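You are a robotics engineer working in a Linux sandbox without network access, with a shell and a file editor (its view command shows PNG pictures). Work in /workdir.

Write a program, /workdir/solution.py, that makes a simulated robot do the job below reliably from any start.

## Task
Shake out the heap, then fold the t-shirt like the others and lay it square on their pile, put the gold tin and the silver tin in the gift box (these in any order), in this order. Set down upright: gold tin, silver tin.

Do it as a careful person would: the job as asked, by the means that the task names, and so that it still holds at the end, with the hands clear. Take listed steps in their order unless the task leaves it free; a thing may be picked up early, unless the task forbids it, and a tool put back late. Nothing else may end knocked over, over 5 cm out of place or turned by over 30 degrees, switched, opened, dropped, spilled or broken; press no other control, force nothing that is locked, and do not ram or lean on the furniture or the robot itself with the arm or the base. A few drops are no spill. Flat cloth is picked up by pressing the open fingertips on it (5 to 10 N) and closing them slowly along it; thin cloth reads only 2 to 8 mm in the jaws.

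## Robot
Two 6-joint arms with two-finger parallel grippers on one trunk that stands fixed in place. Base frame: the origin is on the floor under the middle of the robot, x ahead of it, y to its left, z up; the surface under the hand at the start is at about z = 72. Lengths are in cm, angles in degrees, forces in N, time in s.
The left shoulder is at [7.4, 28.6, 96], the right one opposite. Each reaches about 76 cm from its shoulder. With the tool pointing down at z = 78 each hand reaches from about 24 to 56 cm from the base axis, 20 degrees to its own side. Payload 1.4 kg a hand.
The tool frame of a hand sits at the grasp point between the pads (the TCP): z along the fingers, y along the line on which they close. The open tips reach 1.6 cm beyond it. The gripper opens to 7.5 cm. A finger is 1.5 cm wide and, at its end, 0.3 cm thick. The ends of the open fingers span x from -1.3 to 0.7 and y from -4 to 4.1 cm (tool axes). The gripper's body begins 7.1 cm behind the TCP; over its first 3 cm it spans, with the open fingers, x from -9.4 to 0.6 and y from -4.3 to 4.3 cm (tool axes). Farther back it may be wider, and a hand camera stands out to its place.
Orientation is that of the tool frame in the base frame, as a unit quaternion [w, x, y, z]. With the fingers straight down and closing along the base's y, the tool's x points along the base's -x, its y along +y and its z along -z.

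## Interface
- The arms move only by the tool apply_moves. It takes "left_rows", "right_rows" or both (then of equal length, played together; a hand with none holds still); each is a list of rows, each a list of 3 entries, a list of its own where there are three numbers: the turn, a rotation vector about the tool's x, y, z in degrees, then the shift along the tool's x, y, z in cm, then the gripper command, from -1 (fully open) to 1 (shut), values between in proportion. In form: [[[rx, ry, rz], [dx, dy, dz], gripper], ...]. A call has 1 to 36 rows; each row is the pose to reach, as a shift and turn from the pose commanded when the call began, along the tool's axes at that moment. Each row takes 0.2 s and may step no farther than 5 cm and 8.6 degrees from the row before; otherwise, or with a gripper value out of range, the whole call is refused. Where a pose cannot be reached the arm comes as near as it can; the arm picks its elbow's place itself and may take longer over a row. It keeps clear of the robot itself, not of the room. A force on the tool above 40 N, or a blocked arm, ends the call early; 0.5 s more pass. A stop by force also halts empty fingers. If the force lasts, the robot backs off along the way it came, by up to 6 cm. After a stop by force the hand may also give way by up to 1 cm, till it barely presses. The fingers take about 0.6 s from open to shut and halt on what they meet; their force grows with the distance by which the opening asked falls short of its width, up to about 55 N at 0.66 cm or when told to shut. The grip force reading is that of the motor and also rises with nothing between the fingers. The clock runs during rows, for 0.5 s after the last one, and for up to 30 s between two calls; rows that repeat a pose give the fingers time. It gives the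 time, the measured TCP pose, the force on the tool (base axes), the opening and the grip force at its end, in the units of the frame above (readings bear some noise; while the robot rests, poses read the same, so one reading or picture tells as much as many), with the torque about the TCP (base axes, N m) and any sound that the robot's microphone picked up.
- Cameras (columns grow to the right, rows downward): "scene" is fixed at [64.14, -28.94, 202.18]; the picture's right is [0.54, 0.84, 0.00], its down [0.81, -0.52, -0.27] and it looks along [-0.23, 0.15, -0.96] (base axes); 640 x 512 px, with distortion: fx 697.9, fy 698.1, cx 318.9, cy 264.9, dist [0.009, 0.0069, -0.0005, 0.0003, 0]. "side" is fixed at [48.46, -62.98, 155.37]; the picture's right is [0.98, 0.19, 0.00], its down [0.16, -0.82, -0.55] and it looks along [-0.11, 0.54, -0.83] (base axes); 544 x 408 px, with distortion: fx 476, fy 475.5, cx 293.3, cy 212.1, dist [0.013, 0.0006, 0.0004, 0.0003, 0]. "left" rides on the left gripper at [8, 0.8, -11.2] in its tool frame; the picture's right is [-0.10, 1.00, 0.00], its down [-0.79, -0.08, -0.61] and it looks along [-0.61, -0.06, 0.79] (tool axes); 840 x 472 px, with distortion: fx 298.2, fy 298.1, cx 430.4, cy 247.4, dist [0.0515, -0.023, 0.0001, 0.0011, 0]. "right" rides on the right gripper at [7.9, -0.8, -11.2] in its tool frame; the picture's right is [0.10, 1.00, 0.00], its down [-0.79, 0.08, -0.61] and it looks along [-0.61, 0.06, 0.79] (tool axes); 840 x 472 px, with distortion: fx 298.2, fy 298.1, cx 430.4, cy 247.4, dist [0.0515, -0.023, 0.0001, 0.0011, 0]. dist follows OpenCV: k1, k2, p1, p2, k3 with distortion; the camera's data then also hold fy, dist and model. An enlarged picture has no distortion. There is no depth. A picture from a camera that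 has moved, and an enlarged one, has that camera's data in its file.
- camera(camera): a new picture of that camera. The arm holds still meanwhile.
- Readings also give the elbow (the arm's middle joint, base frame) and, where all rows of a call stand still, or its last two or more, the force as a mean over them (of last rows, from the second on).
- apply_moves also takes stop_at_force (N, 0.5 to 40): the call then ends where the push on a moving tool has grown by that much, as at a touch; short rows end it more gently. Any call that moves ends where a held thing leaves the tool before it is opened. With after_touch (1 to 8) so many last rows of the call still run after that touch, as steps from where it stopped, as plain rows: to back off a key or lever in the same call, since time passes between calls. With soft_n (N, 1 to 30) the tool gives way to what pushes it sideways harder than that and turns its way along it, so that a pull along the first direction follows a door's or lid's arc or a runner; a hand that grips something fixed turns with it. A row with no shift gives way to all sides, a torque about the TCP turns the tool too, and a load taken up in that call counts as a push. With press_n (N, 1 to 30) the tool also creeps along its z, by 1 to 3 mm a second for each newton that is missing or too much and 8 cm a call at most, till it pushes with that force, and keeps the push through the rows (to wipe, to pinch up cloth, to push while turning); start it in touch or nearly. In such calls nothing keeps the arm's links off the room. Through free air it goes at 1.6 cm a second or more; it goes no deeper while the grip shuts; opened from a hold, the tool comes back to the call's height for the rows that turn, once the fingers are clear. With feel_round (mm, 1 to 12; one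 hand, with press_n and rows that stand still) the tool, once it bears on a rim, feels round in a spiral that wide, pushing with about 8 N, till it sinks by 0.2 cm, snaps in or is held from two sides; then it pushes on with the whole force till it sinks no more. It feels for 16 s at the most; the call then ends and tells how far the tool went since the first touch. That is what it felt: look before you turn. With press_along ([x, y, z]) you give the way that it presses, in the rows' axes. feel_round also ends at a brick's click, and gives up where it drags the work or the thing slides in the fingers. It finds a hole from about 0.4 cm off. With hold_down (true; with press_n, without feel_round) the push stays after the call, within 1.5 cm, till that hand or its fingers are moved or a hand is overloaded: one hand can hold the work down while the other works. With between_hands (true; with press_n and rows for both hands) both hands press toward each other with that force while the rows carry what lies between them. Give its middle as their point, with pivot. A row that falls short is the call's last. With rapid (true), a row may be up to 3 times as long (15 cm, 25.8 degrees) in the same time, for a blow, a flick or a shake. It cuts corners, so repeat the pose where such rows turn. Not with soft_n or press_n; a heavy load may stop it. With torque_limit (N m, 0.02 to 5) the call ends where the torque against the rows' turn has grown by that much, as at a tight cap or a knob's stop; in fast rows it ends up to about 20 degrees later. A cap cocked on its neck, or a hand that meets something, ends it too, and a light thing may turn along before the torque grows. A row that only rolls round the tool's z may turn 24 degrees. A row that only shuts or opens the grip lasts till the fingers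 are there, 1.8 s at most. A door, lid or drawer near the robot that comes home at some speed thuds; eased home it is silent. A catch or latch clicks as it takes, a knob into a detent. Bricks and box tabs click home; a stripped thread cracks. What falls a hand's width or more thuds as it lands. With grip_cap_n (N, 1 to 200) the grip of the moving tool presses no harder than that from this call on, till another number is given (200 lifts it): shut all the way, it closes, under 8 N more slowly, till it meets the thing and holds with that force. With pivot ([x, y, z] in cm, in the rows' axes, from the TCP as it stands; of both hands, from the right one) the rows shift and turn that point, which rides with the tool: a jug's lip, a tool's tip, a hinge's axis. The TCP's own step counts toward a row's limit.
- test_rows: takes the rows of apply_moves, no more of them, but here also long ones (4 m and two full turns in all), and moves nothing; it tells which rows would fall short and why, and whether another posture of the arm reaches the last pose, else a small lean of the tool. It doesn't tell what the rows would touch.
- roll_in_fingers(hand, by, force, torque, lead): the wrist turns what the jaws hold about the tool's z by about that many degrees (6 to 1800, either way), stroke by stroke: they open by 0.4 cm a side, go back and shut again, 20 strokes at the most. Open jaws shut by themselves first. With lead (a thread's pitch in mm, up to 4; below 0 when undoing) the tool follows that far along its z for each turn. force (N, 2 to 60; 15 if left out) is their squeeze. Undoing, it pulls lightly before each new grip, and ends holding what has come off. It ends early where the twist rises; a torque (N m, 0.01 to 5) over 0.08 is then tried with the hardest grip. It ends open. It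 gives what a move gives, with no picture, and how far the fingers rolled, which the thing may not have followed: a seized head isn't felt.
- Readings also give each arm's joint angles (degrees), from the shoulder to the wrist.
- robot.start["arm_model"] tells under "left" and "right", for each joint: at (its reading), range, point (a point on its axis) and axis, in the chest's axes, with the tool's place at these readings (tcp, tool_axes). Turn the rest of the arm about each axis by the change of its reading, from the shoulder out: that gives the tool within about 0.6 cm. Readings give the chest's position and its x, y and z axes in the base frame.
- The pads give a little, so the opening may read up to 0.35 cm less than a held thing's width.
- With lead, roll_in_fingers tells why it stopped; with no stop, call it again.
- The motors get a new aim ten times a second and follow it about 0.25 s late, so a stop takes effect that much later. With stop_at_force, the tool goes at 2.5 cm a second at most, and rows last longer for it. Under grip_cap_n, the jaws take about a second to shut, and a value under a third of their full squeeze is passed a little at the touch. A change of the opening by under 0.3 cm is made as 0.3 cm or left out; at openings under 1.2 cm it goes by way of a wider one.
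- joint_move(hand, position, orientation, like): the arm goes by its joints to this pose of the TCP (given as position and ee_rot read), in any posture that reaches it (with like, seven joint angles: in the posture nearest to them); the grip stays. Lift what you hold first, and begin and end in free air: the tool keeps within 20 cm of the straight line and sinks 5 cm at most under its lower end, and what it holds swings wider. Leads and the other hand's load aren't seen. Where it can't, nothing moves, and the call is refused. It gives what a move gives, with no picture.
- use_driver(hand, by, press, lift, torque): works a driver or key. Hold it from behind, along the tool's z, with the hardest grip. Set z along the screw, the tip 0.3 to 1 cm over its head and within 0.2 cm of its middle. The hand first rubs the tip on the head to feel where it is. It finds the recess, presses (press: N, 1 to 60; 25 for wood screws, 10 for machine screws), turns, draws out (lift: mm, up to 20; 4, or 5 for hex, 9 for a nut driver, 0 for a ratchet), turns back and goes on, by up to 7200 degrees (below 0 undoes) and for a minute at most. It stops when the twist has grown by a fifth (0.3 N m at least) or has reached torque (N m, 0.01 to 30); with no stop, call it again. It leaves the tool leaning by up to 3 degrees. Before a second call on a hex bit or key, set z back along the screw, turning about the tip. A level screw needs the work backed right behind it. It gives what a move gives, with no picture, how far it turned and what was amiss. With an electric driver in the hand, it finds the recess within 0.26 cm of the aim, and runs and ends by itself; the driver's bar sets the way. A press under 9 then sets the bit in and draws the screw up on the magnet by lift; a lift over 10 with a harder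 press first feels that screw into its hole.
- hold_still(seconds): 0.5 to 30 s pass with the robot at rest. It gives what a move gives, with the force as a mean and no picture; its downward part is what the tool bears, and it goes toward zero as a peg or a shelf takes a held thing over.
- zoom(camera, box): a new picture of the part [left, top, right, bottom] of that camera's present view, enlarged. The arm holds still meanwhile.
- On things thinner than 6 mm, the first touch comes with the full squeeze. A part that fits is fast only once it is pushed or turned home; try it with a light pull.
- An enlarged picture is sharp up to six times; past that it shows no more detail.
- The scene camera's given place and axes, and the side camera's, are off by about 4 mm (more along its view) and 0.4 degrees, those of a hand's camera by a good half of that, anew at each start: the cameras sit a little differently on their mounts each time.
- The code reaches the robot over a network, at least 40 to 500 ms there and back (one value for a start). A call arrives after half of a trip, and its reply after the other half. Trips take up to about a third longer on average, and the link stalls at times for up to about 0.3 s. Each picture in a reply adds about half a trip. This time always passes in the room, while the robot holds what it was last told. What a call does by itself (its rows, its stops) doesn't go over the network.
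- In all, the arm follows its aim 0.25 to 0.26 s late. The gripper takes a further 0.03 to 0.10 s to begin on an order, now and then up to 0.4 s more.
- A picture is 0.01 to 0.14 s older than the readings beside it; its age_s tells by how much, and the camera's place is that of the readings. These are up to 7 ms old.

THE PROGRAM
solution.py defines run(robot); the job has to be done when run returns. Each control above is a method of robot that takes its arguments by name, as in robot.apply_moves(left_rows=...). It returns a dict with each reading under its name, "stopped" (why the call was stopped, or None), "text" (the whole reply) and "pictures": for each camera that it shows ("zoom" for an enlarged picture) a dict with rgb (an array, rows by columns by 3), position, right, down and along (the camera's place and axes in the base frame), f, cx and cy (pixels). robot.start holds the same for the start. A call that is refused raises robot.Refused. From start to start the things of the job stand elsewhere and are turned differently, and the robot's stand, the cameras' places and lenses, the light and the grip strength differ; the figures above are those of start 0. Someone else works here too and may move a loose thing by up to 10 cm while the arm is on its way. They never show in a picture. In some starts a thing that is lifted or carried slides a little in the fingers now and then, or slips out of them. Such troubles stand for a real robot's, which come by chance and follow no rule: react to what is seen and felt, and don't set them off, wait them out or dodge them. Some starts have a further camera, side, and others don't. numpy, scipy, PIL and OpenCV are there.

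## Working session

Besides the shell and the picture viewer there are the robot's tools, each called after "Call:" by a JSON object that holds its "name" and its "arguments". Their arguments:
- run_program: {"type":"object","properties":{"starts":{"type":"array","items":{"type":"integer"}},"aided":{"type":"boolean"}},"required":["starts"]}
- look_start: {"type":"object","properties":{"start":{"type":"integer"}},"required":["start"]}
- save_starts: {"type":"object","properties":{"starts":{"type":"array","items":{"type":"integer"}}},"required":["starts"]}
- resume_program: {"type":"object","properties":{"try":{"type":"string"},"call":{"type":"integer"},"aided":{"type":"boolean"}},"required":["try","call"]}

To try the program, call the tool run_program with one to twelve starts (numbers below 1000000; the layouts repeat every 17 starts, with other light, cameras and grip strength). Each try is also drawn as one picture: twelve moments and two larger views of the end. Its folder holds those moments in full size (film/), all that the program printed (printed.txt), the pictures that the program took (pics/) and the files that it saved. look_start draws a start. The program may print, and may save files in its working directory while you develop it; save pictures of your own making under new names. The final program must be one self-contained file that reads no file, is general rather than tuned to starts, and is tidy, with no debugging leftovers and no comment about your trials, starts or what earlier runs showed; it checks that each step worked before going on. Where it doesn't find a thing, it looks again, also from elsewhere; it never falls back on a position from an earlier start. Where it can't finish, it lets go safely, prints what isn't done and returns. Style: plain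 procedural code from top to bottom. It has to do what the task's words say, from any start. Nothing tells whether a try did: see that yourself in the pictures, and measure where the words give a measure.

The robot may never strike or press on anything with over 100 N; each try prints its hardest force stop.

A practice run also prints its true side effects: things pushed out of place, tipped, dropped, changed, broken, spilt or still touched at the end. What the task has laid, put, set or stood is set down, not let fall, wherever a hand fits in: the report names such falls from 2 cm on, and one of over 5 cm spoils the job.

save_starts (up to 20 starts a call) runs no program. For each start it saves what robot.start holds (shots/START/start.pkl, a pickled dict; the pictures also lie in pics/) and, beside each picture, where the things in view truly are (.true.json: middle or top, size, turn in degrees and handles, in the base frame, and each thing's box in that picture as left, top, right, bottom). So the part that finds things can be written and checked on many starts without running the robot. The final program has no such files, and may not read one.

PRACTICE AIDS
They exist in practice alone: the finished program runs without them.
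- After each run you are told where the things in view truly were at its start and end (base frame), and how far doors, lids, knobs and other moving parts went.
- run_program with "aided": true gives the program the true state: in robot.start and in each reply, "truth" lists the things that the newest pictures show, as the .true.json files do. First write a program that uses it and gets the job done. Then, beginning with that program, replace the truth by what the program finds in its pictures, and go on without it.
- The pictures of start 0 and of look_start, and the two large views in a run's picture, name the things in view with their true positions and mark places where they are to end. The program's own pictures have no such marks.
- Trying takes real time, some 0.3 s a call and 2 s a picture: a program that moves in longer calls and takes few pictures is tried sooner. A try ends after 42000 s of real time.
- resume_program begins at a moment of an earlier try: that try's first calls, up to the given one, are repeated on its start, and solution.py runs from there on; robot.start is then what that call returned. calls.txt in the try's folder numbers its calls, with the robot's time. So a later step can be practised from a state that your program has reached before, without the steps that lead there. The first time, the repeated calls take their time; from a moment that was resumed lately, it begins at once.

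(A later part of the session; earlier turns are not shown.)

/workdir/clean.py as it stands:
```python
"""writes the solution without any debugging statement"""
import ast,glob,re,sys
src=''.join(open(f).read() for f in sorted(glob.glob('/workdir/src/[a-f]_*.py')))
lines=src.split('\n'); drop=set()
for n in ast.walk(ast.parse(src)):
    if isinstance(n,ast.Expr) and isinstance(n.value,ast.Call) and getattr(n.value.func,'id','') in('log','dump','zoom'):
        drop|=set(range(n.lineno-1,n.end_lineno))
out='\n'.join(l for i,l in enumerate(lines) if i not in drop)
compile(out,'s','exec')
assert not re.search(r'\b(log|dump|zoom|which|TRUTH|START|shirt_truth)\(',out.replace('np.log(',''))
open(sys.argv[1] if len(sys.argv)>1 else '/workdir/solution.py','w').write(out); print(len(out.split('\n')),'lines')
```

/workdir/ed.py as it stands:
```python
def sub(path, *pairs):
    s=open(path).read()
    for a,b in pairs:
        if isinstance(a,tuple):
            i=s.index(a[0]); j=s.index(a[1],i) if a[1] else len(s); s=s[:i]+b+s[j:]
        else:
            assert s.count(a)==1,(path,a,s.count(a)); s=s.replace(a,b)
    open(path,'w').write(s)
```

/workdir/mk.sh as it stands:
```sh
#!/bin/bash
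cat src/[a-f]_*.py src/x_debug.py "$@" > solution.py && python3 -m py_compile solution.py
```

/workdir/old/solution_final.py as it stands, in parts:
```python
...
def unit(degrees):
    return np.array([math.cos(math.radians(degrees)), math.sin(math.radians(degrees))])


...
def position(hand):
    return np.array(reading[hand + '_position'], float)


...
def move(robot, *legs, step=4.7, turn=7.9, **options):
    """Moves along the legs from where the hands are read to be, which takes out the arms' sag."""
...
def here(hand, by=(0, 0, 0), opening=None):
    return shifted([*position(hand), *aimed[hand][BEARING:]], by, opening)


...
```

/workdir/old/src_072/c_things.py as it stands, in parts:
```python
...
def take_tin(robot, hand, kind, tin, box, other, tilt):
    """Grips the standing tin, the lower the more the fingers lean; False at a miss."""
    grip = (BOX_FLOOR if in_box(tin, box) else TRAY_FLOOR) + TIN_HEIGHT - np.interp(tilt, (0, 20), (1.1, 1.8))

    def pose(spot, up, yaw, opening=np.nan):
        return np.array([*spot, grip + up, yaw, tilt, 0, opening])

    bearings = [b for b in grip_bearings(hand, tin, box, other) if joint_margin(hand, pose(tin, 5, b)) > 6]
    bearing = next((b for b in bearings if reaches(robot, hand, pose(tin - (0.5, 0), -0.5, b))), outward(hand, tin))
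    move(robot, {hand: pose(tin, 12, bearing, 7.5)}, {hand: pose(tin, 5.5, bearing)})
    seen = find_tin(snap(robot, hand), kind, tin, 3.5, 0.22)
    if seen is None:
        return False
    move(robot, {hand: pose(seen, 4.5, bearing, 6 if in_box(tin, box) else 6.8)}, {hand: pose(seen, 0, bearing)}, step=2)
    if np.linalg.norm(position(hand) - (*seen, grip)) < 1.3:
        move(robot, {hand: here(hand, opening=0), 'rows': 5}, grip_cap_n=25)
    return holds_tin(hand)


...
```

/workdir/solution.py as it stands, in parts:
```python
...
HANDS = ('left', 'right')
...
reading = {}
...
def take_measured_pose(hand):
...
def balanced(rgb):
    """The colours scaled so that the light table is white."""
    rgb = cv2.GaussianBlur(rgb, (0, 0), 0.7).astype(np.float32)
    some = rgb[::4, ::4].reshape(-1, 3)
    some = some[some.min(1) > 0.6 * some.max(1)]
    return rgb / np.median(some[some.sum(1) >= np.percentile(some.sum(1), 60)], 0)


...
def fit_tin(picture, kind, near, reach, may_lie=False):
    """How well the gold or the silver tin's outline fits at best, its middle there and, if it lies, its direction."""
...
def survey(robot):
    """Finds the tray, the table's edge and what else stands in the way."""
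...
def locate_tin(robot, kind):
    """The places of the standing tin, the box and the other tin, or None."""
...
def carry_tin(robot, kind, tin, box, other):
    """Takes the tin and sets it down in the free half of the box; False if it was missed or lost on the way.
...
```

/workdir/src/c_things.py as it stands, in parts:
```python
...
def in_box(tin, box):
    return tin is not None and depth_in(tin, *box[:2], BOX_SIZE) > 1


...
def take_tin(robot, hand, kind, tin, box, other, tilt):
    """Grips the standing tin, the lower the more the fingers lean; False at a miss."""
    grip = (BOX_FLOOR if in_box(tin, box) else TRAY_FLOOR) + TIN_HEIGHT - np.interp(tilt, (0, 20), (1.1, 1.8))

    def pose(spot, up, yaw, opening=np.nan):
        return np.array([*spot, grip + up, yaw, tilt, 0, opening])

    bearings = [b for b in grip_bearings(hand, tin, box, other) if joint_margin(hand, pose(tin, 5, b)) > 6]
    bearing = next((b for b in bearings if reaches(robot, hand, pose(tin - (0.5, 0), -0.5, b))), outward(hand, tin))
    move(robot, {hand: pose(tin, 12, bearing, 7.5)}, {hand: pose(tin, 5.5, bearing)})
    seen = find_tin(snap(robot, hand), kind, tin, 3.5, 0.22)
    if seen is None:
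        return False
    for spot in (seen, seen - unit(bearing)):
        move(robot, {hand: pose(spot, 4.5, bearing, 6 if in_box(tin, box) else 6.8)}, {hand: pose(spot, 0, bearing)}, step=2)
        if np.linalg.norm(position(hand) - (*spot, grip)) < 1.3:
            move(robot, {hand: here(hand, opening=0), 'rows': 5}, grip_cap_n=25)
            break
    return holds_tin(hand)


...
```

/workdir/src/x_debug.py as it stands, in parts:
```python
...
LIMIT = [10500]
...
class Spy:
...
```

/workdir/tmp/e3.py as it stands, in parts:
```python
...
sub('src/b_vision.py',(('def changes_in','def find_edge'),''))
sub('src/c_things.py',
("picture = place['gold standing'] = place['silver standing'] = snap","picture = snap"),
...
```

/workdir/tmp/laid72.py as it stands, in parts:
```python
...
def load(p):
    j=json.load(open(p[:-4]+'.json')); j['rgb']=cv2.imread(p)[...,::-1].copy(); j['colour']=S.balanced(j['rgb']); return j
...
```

View /workdir/tmp/m203.png

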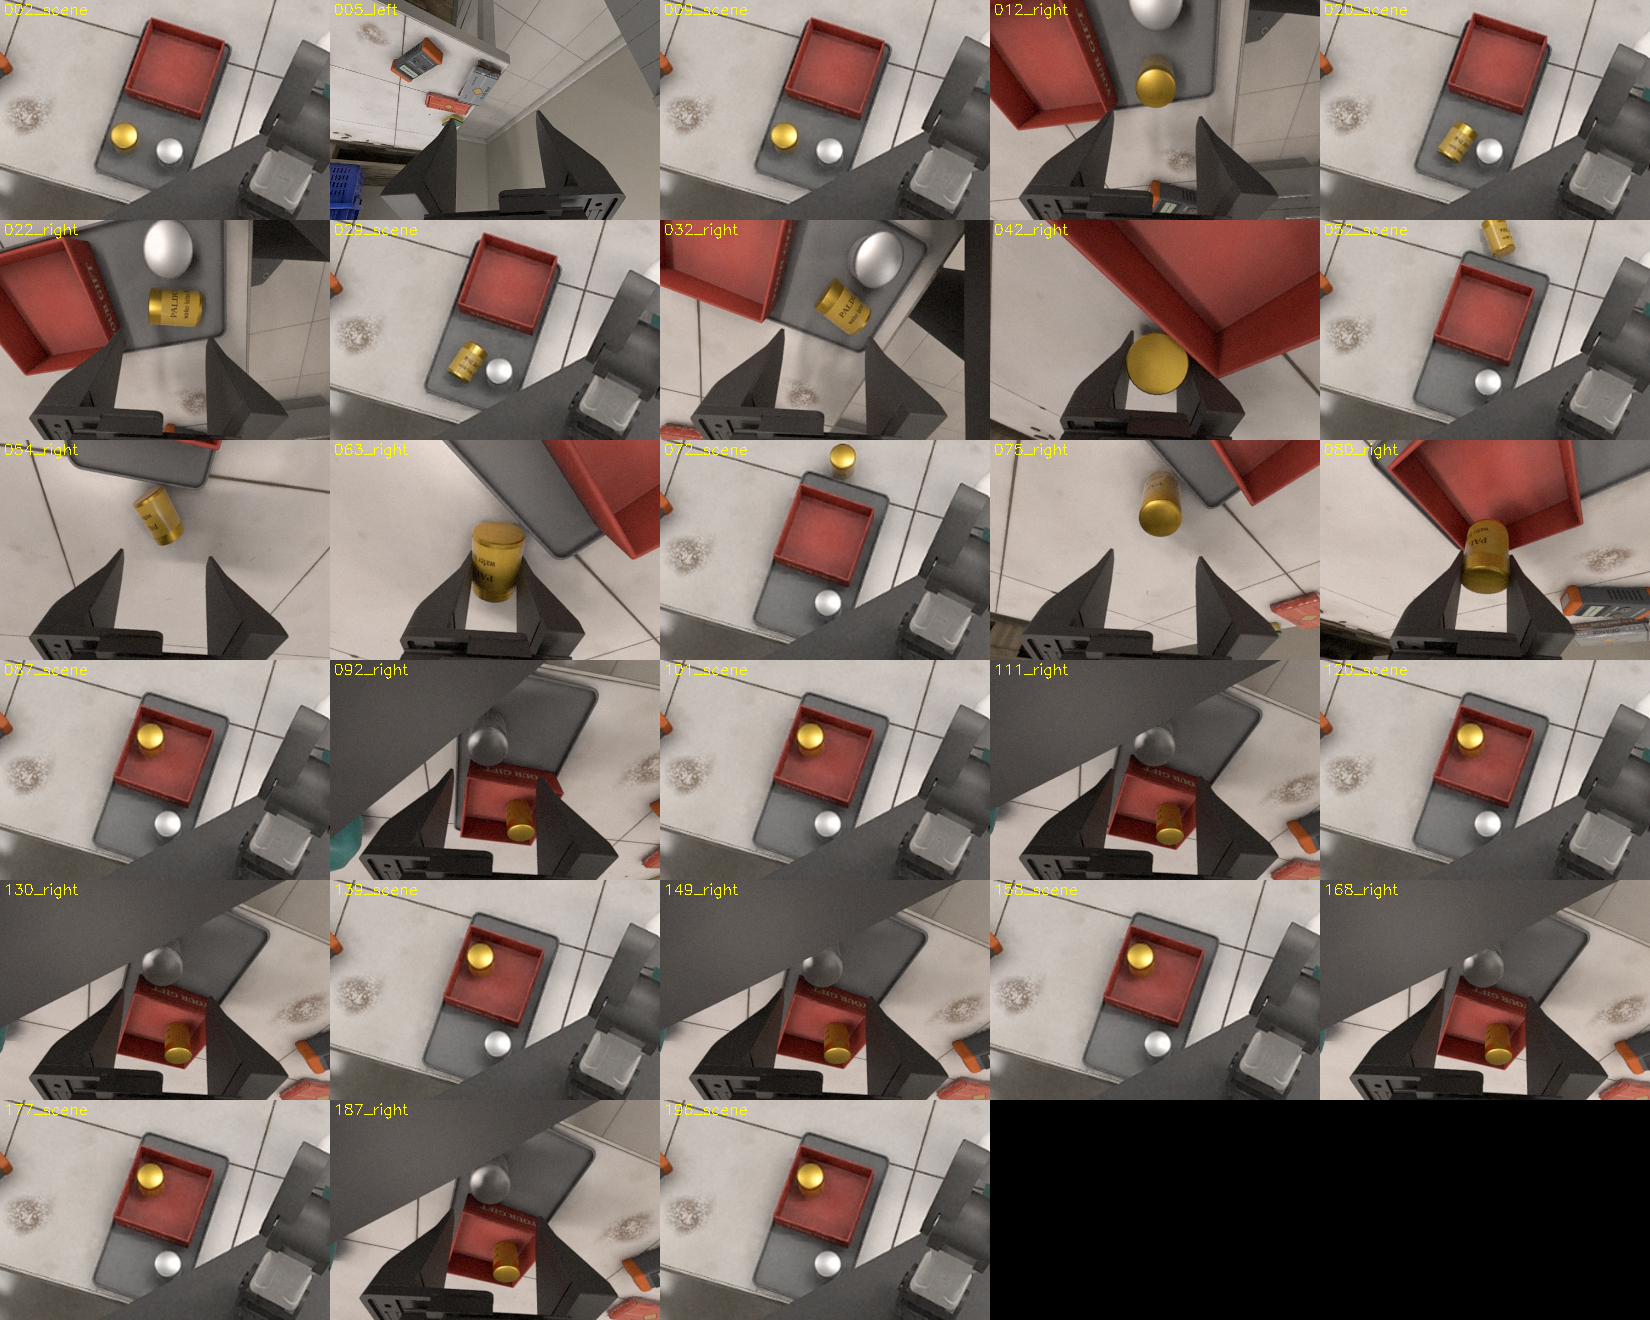

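```bash
cd /workdir && cp solution.py old/solution_075.py && python3 - <<'E'
import cv2,numpy as np,json
import solution as S
def L(n):
    p='runs/075_start203/pics/'+n; j=json.load(open(p+'.json')); j['colour']=S.balanced(cv2.imread(p+'.png')[...,::-1].copy()); return j
a=L('009_scene'); t=S.fit_tin(a,'gold',np.array([29.7,-32.3]),22); print(t)
b=L('012_right'); print(np.round(b['position'],1),np.round(b['along'],2),S.fit_tin(b,'gold',t[1],3.5),S.fit_tin(b,'gold',t[1],7))
E
cat > src/t11.py <<'E'


def run(robot):
    robot = Spy(robot); LIMIT[0] = 150
    reading.update(robot.start)
    for hand in HANDS: take_measured_pose(hand)
    try:
        survey(robot)
        print(carry_tin(robot, 'gold', *locate_tin(robot, 'gold')))
    except TimeoutError: print('TIME')
E
./mk.sh src/t11.py
```

```text
(np.float64(0.7871988621254383), array([ 28.125, -18.25 ]), None)
[ 21.7 -23.   94. ] [ 0.51  0.35 -0.78] (np.float64(0.6619362573545721), array([ 27.  , -19.25]), None) (np.float64(0.6619362573545721), array([ 27.  , -19.25]), None)
```

Call:
{"name": "run_program", "arguments": {"starts": [203], "aided": true}}

```text
start 203: the program ran to its end; ended at 30 s after 19 calls; force stops 0; side effects: none; picture: runs/076_start203/film.png
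truly, at the start (base frame, cm): teal promo t-shirt middle [12.5, -56.5, 75.5], its own corners (two of the hem, then the upper outer ends) [[18.6, -59.1, 72.1], [11.6, -58.8, 72.1], [5.6, -48.1, 72.1], [13.6, -52.1, 72.1]], the middle of its top edge [13.0, -53.9, 79.7], 17% lying open; gold tin middle [27.4, -18.3, 75.3], turned -137.0 degrees; gift box top [33.8, -30.7, 72.8], turned -137.0 degrees; silver tin middle [21.9, -23.3, 75.3], turned -137.0 degrees; gift box middle [33.8, -30.7, 74.9], turned -137.0 degrees; barcode reader clear key middle [46.2, 1.6, 76.3], slid to -0.0 (shut 0.0, open 0.2); gift tray middle [29.7, -26.3, 72.5], turned -137.0 degrees; barcode reader power key middle [48.9, 2.3, 76.3], slid to -0.0 (shut 0.0, open 0.2); barcode reader middle [48.1, 0.0, 74.2], turned -75.0 degrees
truly, at the end (base frame, cm): teal promo t-shirt middle [12.5, -56.5, 75.5], its own corners (two of the hem, then the upper outer ends) [[18.6, -59.1, 72.1], [11.6, -58.8, 72.1], [5.6, -48.1, 72.1], [13.6, -52.1, 72.1]], the middle of its top edge [13.0, -53.9, 79.7], 17% lying open; gold tin middle [37.1, -30.6, 75.7], turned -169.0 degrees; gift box top [33.9, -30.6, 72.8], turned -137.0 degrees; silver tin middle [21.9, -23.3, 75.3], turned -137.0 degrees; gift box middle [33.9, -30.6, 74.9], turned -137.0 degrees; gift tray middle [29.7, -26.3, 72.5], turned -137.0 degrees
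truly, parts that move: barcode reader clear key slides from 0 (shut) to 2 (open) mm: -0 at the start, -0 to -0 on the way, -0 at the end; barcode reader power key slides from 0 (shut) to 2 (open) mm: -0 at the start, -0 to -0 on the way, -0 at the end
True
```

```bash
cd /workdir && sed -n '/^9 /,$p' runs/076_start203/log.txt | cut -c1-170; sed -n 10,19p runs/076_start203/calls.txt; cat > solution.py <<'E'
def run(robot):
    print('\n'.join(l for l in robot.start['text'].split('\n') if not l.startswith(('left', 'chest', 'truth'))), robot.start.get('stopped'))
    r = robot.camera(camera='right')
    print([(t['name'], t.get('centre')) for t in r['truth'] if 'tin' in t['name']])
E
```

```text
9 take_tin<carry_tin t=14/11 r 28.1,-18.2,82.6,28,0,0 e0.1,-0.3,0.5 1° F1,0,1 w7.50
10 take_tin<carry_tin right
tin gold 0.63 [26.6, -18.1]
11 take_tin<carry_tin t=16/13 r 26.6,-18.1,77.1,28,0,0 e0.1,0.1,-0.1 1° F-0,-1,0 w6.76
12 take_tin<carry_tin t=19/16 r 26.7,-18.0,77.0,28,0,0 e-0.1,-0.2,-0.2 0° F0,1,1 w4.00
13 carry_tin t=22/19 r 36.4,-30.5,83.0,-1,0,0 e0.1,-0.1,0.3 1° F1,0,-0 w4.00
14 carry_tin right
15 carry_tin t=23/21 r 36.5,-30.3,83.3,-1,0,0 e-0.1,-0.1,-0.1 1° F0,-0,-0 w4.00
16 carry_tin t=25/23 r 36.4,-30.3,76.9,-1,-0,0 e0.2,-0.1,0.2 1° F0,1,5 w4.00
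17 leave_tin<carry_tin t=26/24 r 36.7,-30.4,77.1,-1,-0,0 e0.0,-0.1,-0.0 1° F-1,-1,3 w5.41
18 leave_tin<carry_tin t=27/25 r 36.7,-30.4,85.1,-1,-0,0 e-0.7,0.1,-1.3 1° F-0,0,-1 w5.41
19 park<leave_tin t=30/27 r 22.0,-54.0,100.0,-56,8,0 e0.4,0.2,0.7 0° F-1,1,-1 w5.41
10 13.9 s camera
11 15.7 s apply_moves
12 18.9 s apply_moves
13 22.1 s apply_moves
14 22.3 s camera
15 23.3 s apply_moves
16 25.1 s apply_moves
17 26.0 s apply_moves
18 27.4 s apply_moves
19 30.3 s apply_moves
```

Call:
{"name": "resume_program", "arguments": {"try": "075_start203", "call": 12, "aided": true}}

```text
start 203: the program ran to its end; ended at 17 s after 1 calls; force stops 0; side effects: gold gift tin is still touched; gold gift tin does not stay where it was left; picture: runs/077_start203/film.png
truly, at the start (base frame, cm): teal promo t-shirt middle [12.5, -56.5, 75.5], its own corners (two of the hem, then the upper outer ends) [[18.6, -59.1, 72.1], [11.6, -58.8, 72.1], [5.6, -48.1, 72.1], [13.6, -52.1, 72.1]], the middle of its top edge [13.0, -53.9, 79.7], 17% lying open; gold tin middle [27.4, -18.3, 75.3], turned -137.0 degrees; gift box top [33.8, -30.7, 72.8], turned -137.0 degrees; silver tin middle [21.9, -23.3, 75.3], turned -137.0 degrees; gift box middle [33.8, -30.7, 74.9], turned -137.0 degrees; barcode reader clear key middle [46.2, 1.6, 76.3], slid to -0.0 (shut 0.0, open 0.2); gift tray middle [29.7, -26.3, 72.5], turned -137.0 degrees; barcode reader power key middle [48.9, 2.3, 76.3], slid to -0.0 (shut 0.0, open 0.2); barcode reader middle [48.1, 0.0, 74.2], turned -75.0 degrees
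truly, at the end (base frame, cm): teal promo t-shirt middle [12.5, -56.5, 75.5], its own corners (two of the hem, then the upper outer ends) [[18.6, -59.1, 72.1], [11.6, -58.8, 72.1], [5.6, -48.1, 72.1], [13.6, -52.1, 72.1]], the middle of its top edge [13.0, -53.9, 79.7], 17% lying open; gold tin middle [29.0, -22.7, 75.8], turned -137.0 degrees; gift box top [33.8, -30.7, 72.8], turned -137.0 degrees; silver tin middle [21.9, -23.3, 75.3], turned -137.0 degrees; gift tray middle [29.7, -26.3, 72.5], turned -137.0 degrees; gift box middle [33.8, -30.7, 74.9], turned -137.0 degrees; barcode reader clear key middle [46.2, 1.6, 76.3], slid to -0.0 (shut 0.0, open 0.2); barcode reader middle [48.1, 0.0, 74.2], turned -75.0 degrees; barcode reader power key middle [48.9, 2.3, 76.3], slid to -0.0 (shut 0.0, open 0.2)
truly, parts that move: barcode reader clear key slides from 0 (shut) to 2 (open) mm: -0 at the start, -0 to -0 on the way, -0 at the end; barcode reader power key slides from 0 (shut) to 2 (open) mm: -0 at the start, -0 to -0 on the way, -0 at the end
time: 17.1
right_position: [27.63, -20.72, 78.9]
right_ee_rot: [0.01, -0.244, 0.969, -0.047]
right_ft_force: [0.8, -2.3, 16.8]
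right_torque: [-0.58, -0.29, -0.04]
right_grip_width: 6.81
right_grip_force: 2.9
right_joint angles: [27.3, 18.7, 0.0, 131.2, 30.3, 95.5, -1.0]
right_elbow: [15.32, -25.2, 121.03]
right joints allow a turn about the tool's z of: [120.0, -90.0] None
[('gold tin', [28.9, -22.6, 75.8]), ('silver tin', [21.9, -23.3, 75.3])]
```

```bash
cd /workdir && python3 - <<'E'
from ed import sub
sub('src/c_things.py',
("""    for spot in (seen, seen - unit(bearing)):
        move(robot, {hand: pose(spot, 4.5, bearing, 6 if in_box(tin, box) else 6.8)}, {hand: pose(spot, 0, bearing)}, step=2)
        if np.linalg.norm(position(hand) - (*spot, grip)) < 1.3:
            move(robot, {hand: here(hand, opening=0), 'rows': 5}, grip_cap_n=25)
            break
""","""    move(robot, {hand: pose(seen, 4.5, bearing, 6 if in_box(tin, box) else 6.8)}, {hand: pose(seen, 0, bearing)}, step=2)
    if np.linalg.norm(position(hand) - (*seen, grip)) < 1.3:
        move(robot, {hand: here(hand, opening=0), 'rows': 5}, grip_cap_n=25)
"""))
E
python3 clean.py && cp solution.py old/solution_final.py && diff old/solution_071.py solution.py; grep -nE "open\(|truth|log\(|START\b" solution.py | grep -v "np.log"
```

```text
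1790 lines
856c856,859
<     """Takes the tin and sets it down in the free half of the box; False if it was missed or lost on the way."""
---
>     """Takes the tin and sets it down in the free half of the box; False if it was missed or lost on the way.
> 
>     It goes so high that it clears the box's wall even if it has slid down to the fingertips.
>     """
866a870
>     box = box[0] + 0.7 * (position(hand)[:2] - tin), box[1]  # in the hand's own readings
871c875
<     placed = placed and move(robot, {hand: here(hand, (0, 0, 7))}, over_box(6.6), step=2.5)
---
>     placed = placed and move(robot, lifted(9.5, hand), over_box(9.2), over_box(5.8), step=2.5)
877c881
<         placed = holds_tin(hand) and position(hand)[2] < level + 1.8
---
>         placed = holds_tin(hand) and position(hand)[2] < level + 3.5
1716c1720
<     if not (in_place and full_width and creases(view, chest, upward) < 4 and uneven < 0.12):
---
>     if not (in_place and full_width and creases(view, chest, upward) < 4 and uneven < 0.09):
1733c1737
< PATIENCE = 1450  # the time after which a shirt that came out badly is not begun anew
---
> PATIENCE = 2800  # the time after which a shirt that came out badly is not begun anew
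```

Call:
{"name": "run_program", "arguments": {"starts": [220]}}

```text
start 220: the program ran to its end; ended at 64 s after 41 calls; force stops 0; side effects: none; picture: runs/078_start220/film.png
truly, at the start (base frame, cm): teal promo t-shirt middle [12.5, -56.5, 75.5], its own corners (two of the hem, then the upper outer ends) [[18.6, -59.1, 72.1], [11.6, -58.8, 72.1], [5.6, -48.1, 72.1], [13.6, -52.1, 72.1]], the middle of its top edge [13.0, -53.9, 79.7], 17% lying open; gold tin middle [27.4, -18.3, 75.3], turned -137.0 degrees; gift box top [33.8, -30.7, 72.8], turned -137.0 degrees; silver tin middle [21.9, -23.3, 75.3], turned -137.0 degrees; gift box middle [33.8, -30.7, 74.9], turned -137.0 degrees; gift tray middle [29.7, -26.3, 72.5], turned -137.0 degrees; barcode reader clear key middle [46.2, 1.6, 76.3], slid to -0.0 (shut 0.0, open 0.2); barcode reader power key middle [48.9, 2.3, 76.3], slid to -0.0 (shut 0.0, open 0.2); barcode reader middle [48.1, 0.0, 74.2], turned -75.0 degrees
truly, at the end (base frame, cm): teal promo t-shirt middle [12.5, -56.5, 75.5], its own corners (two of the hem, then the upper outer ends) [[18.6, -59.1, 72.1], [11.6, -58.8, 72.1], [5.6, -48.1, 72.1], [13.6, -52.1, 72.1]], the middle of its top edge [13.0, -53.9, 79.7], 17% lying open; gold tin middle [37.5, -30.6, 75.7], turned -170.0 degrees; gift box top [33.8, -30.7, 72.8], turned -137.0 degrees; silver tin middle [30.7, -30.6, 75.7], turned 176.0 degrees; gift box middle [33.8, -30.7, 74.9], turned -137.0 degrees; gift tray middle [29.7, -26.3, 72.5], turned -137.0 degrees
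truly, parts that move: barcode reader clear key slides from 0 (shut) to 2 (open) mm: -0 at the start, -0 to -0 on the way, -0 at the end; barcode reader power key slides from 0 (shut) to 2 (open) mm: -0 at the start, -0 to -0 on the way, -0 at the end
Not done: folding the shirt onto the pile; the table does not lie in front of both arms.
```

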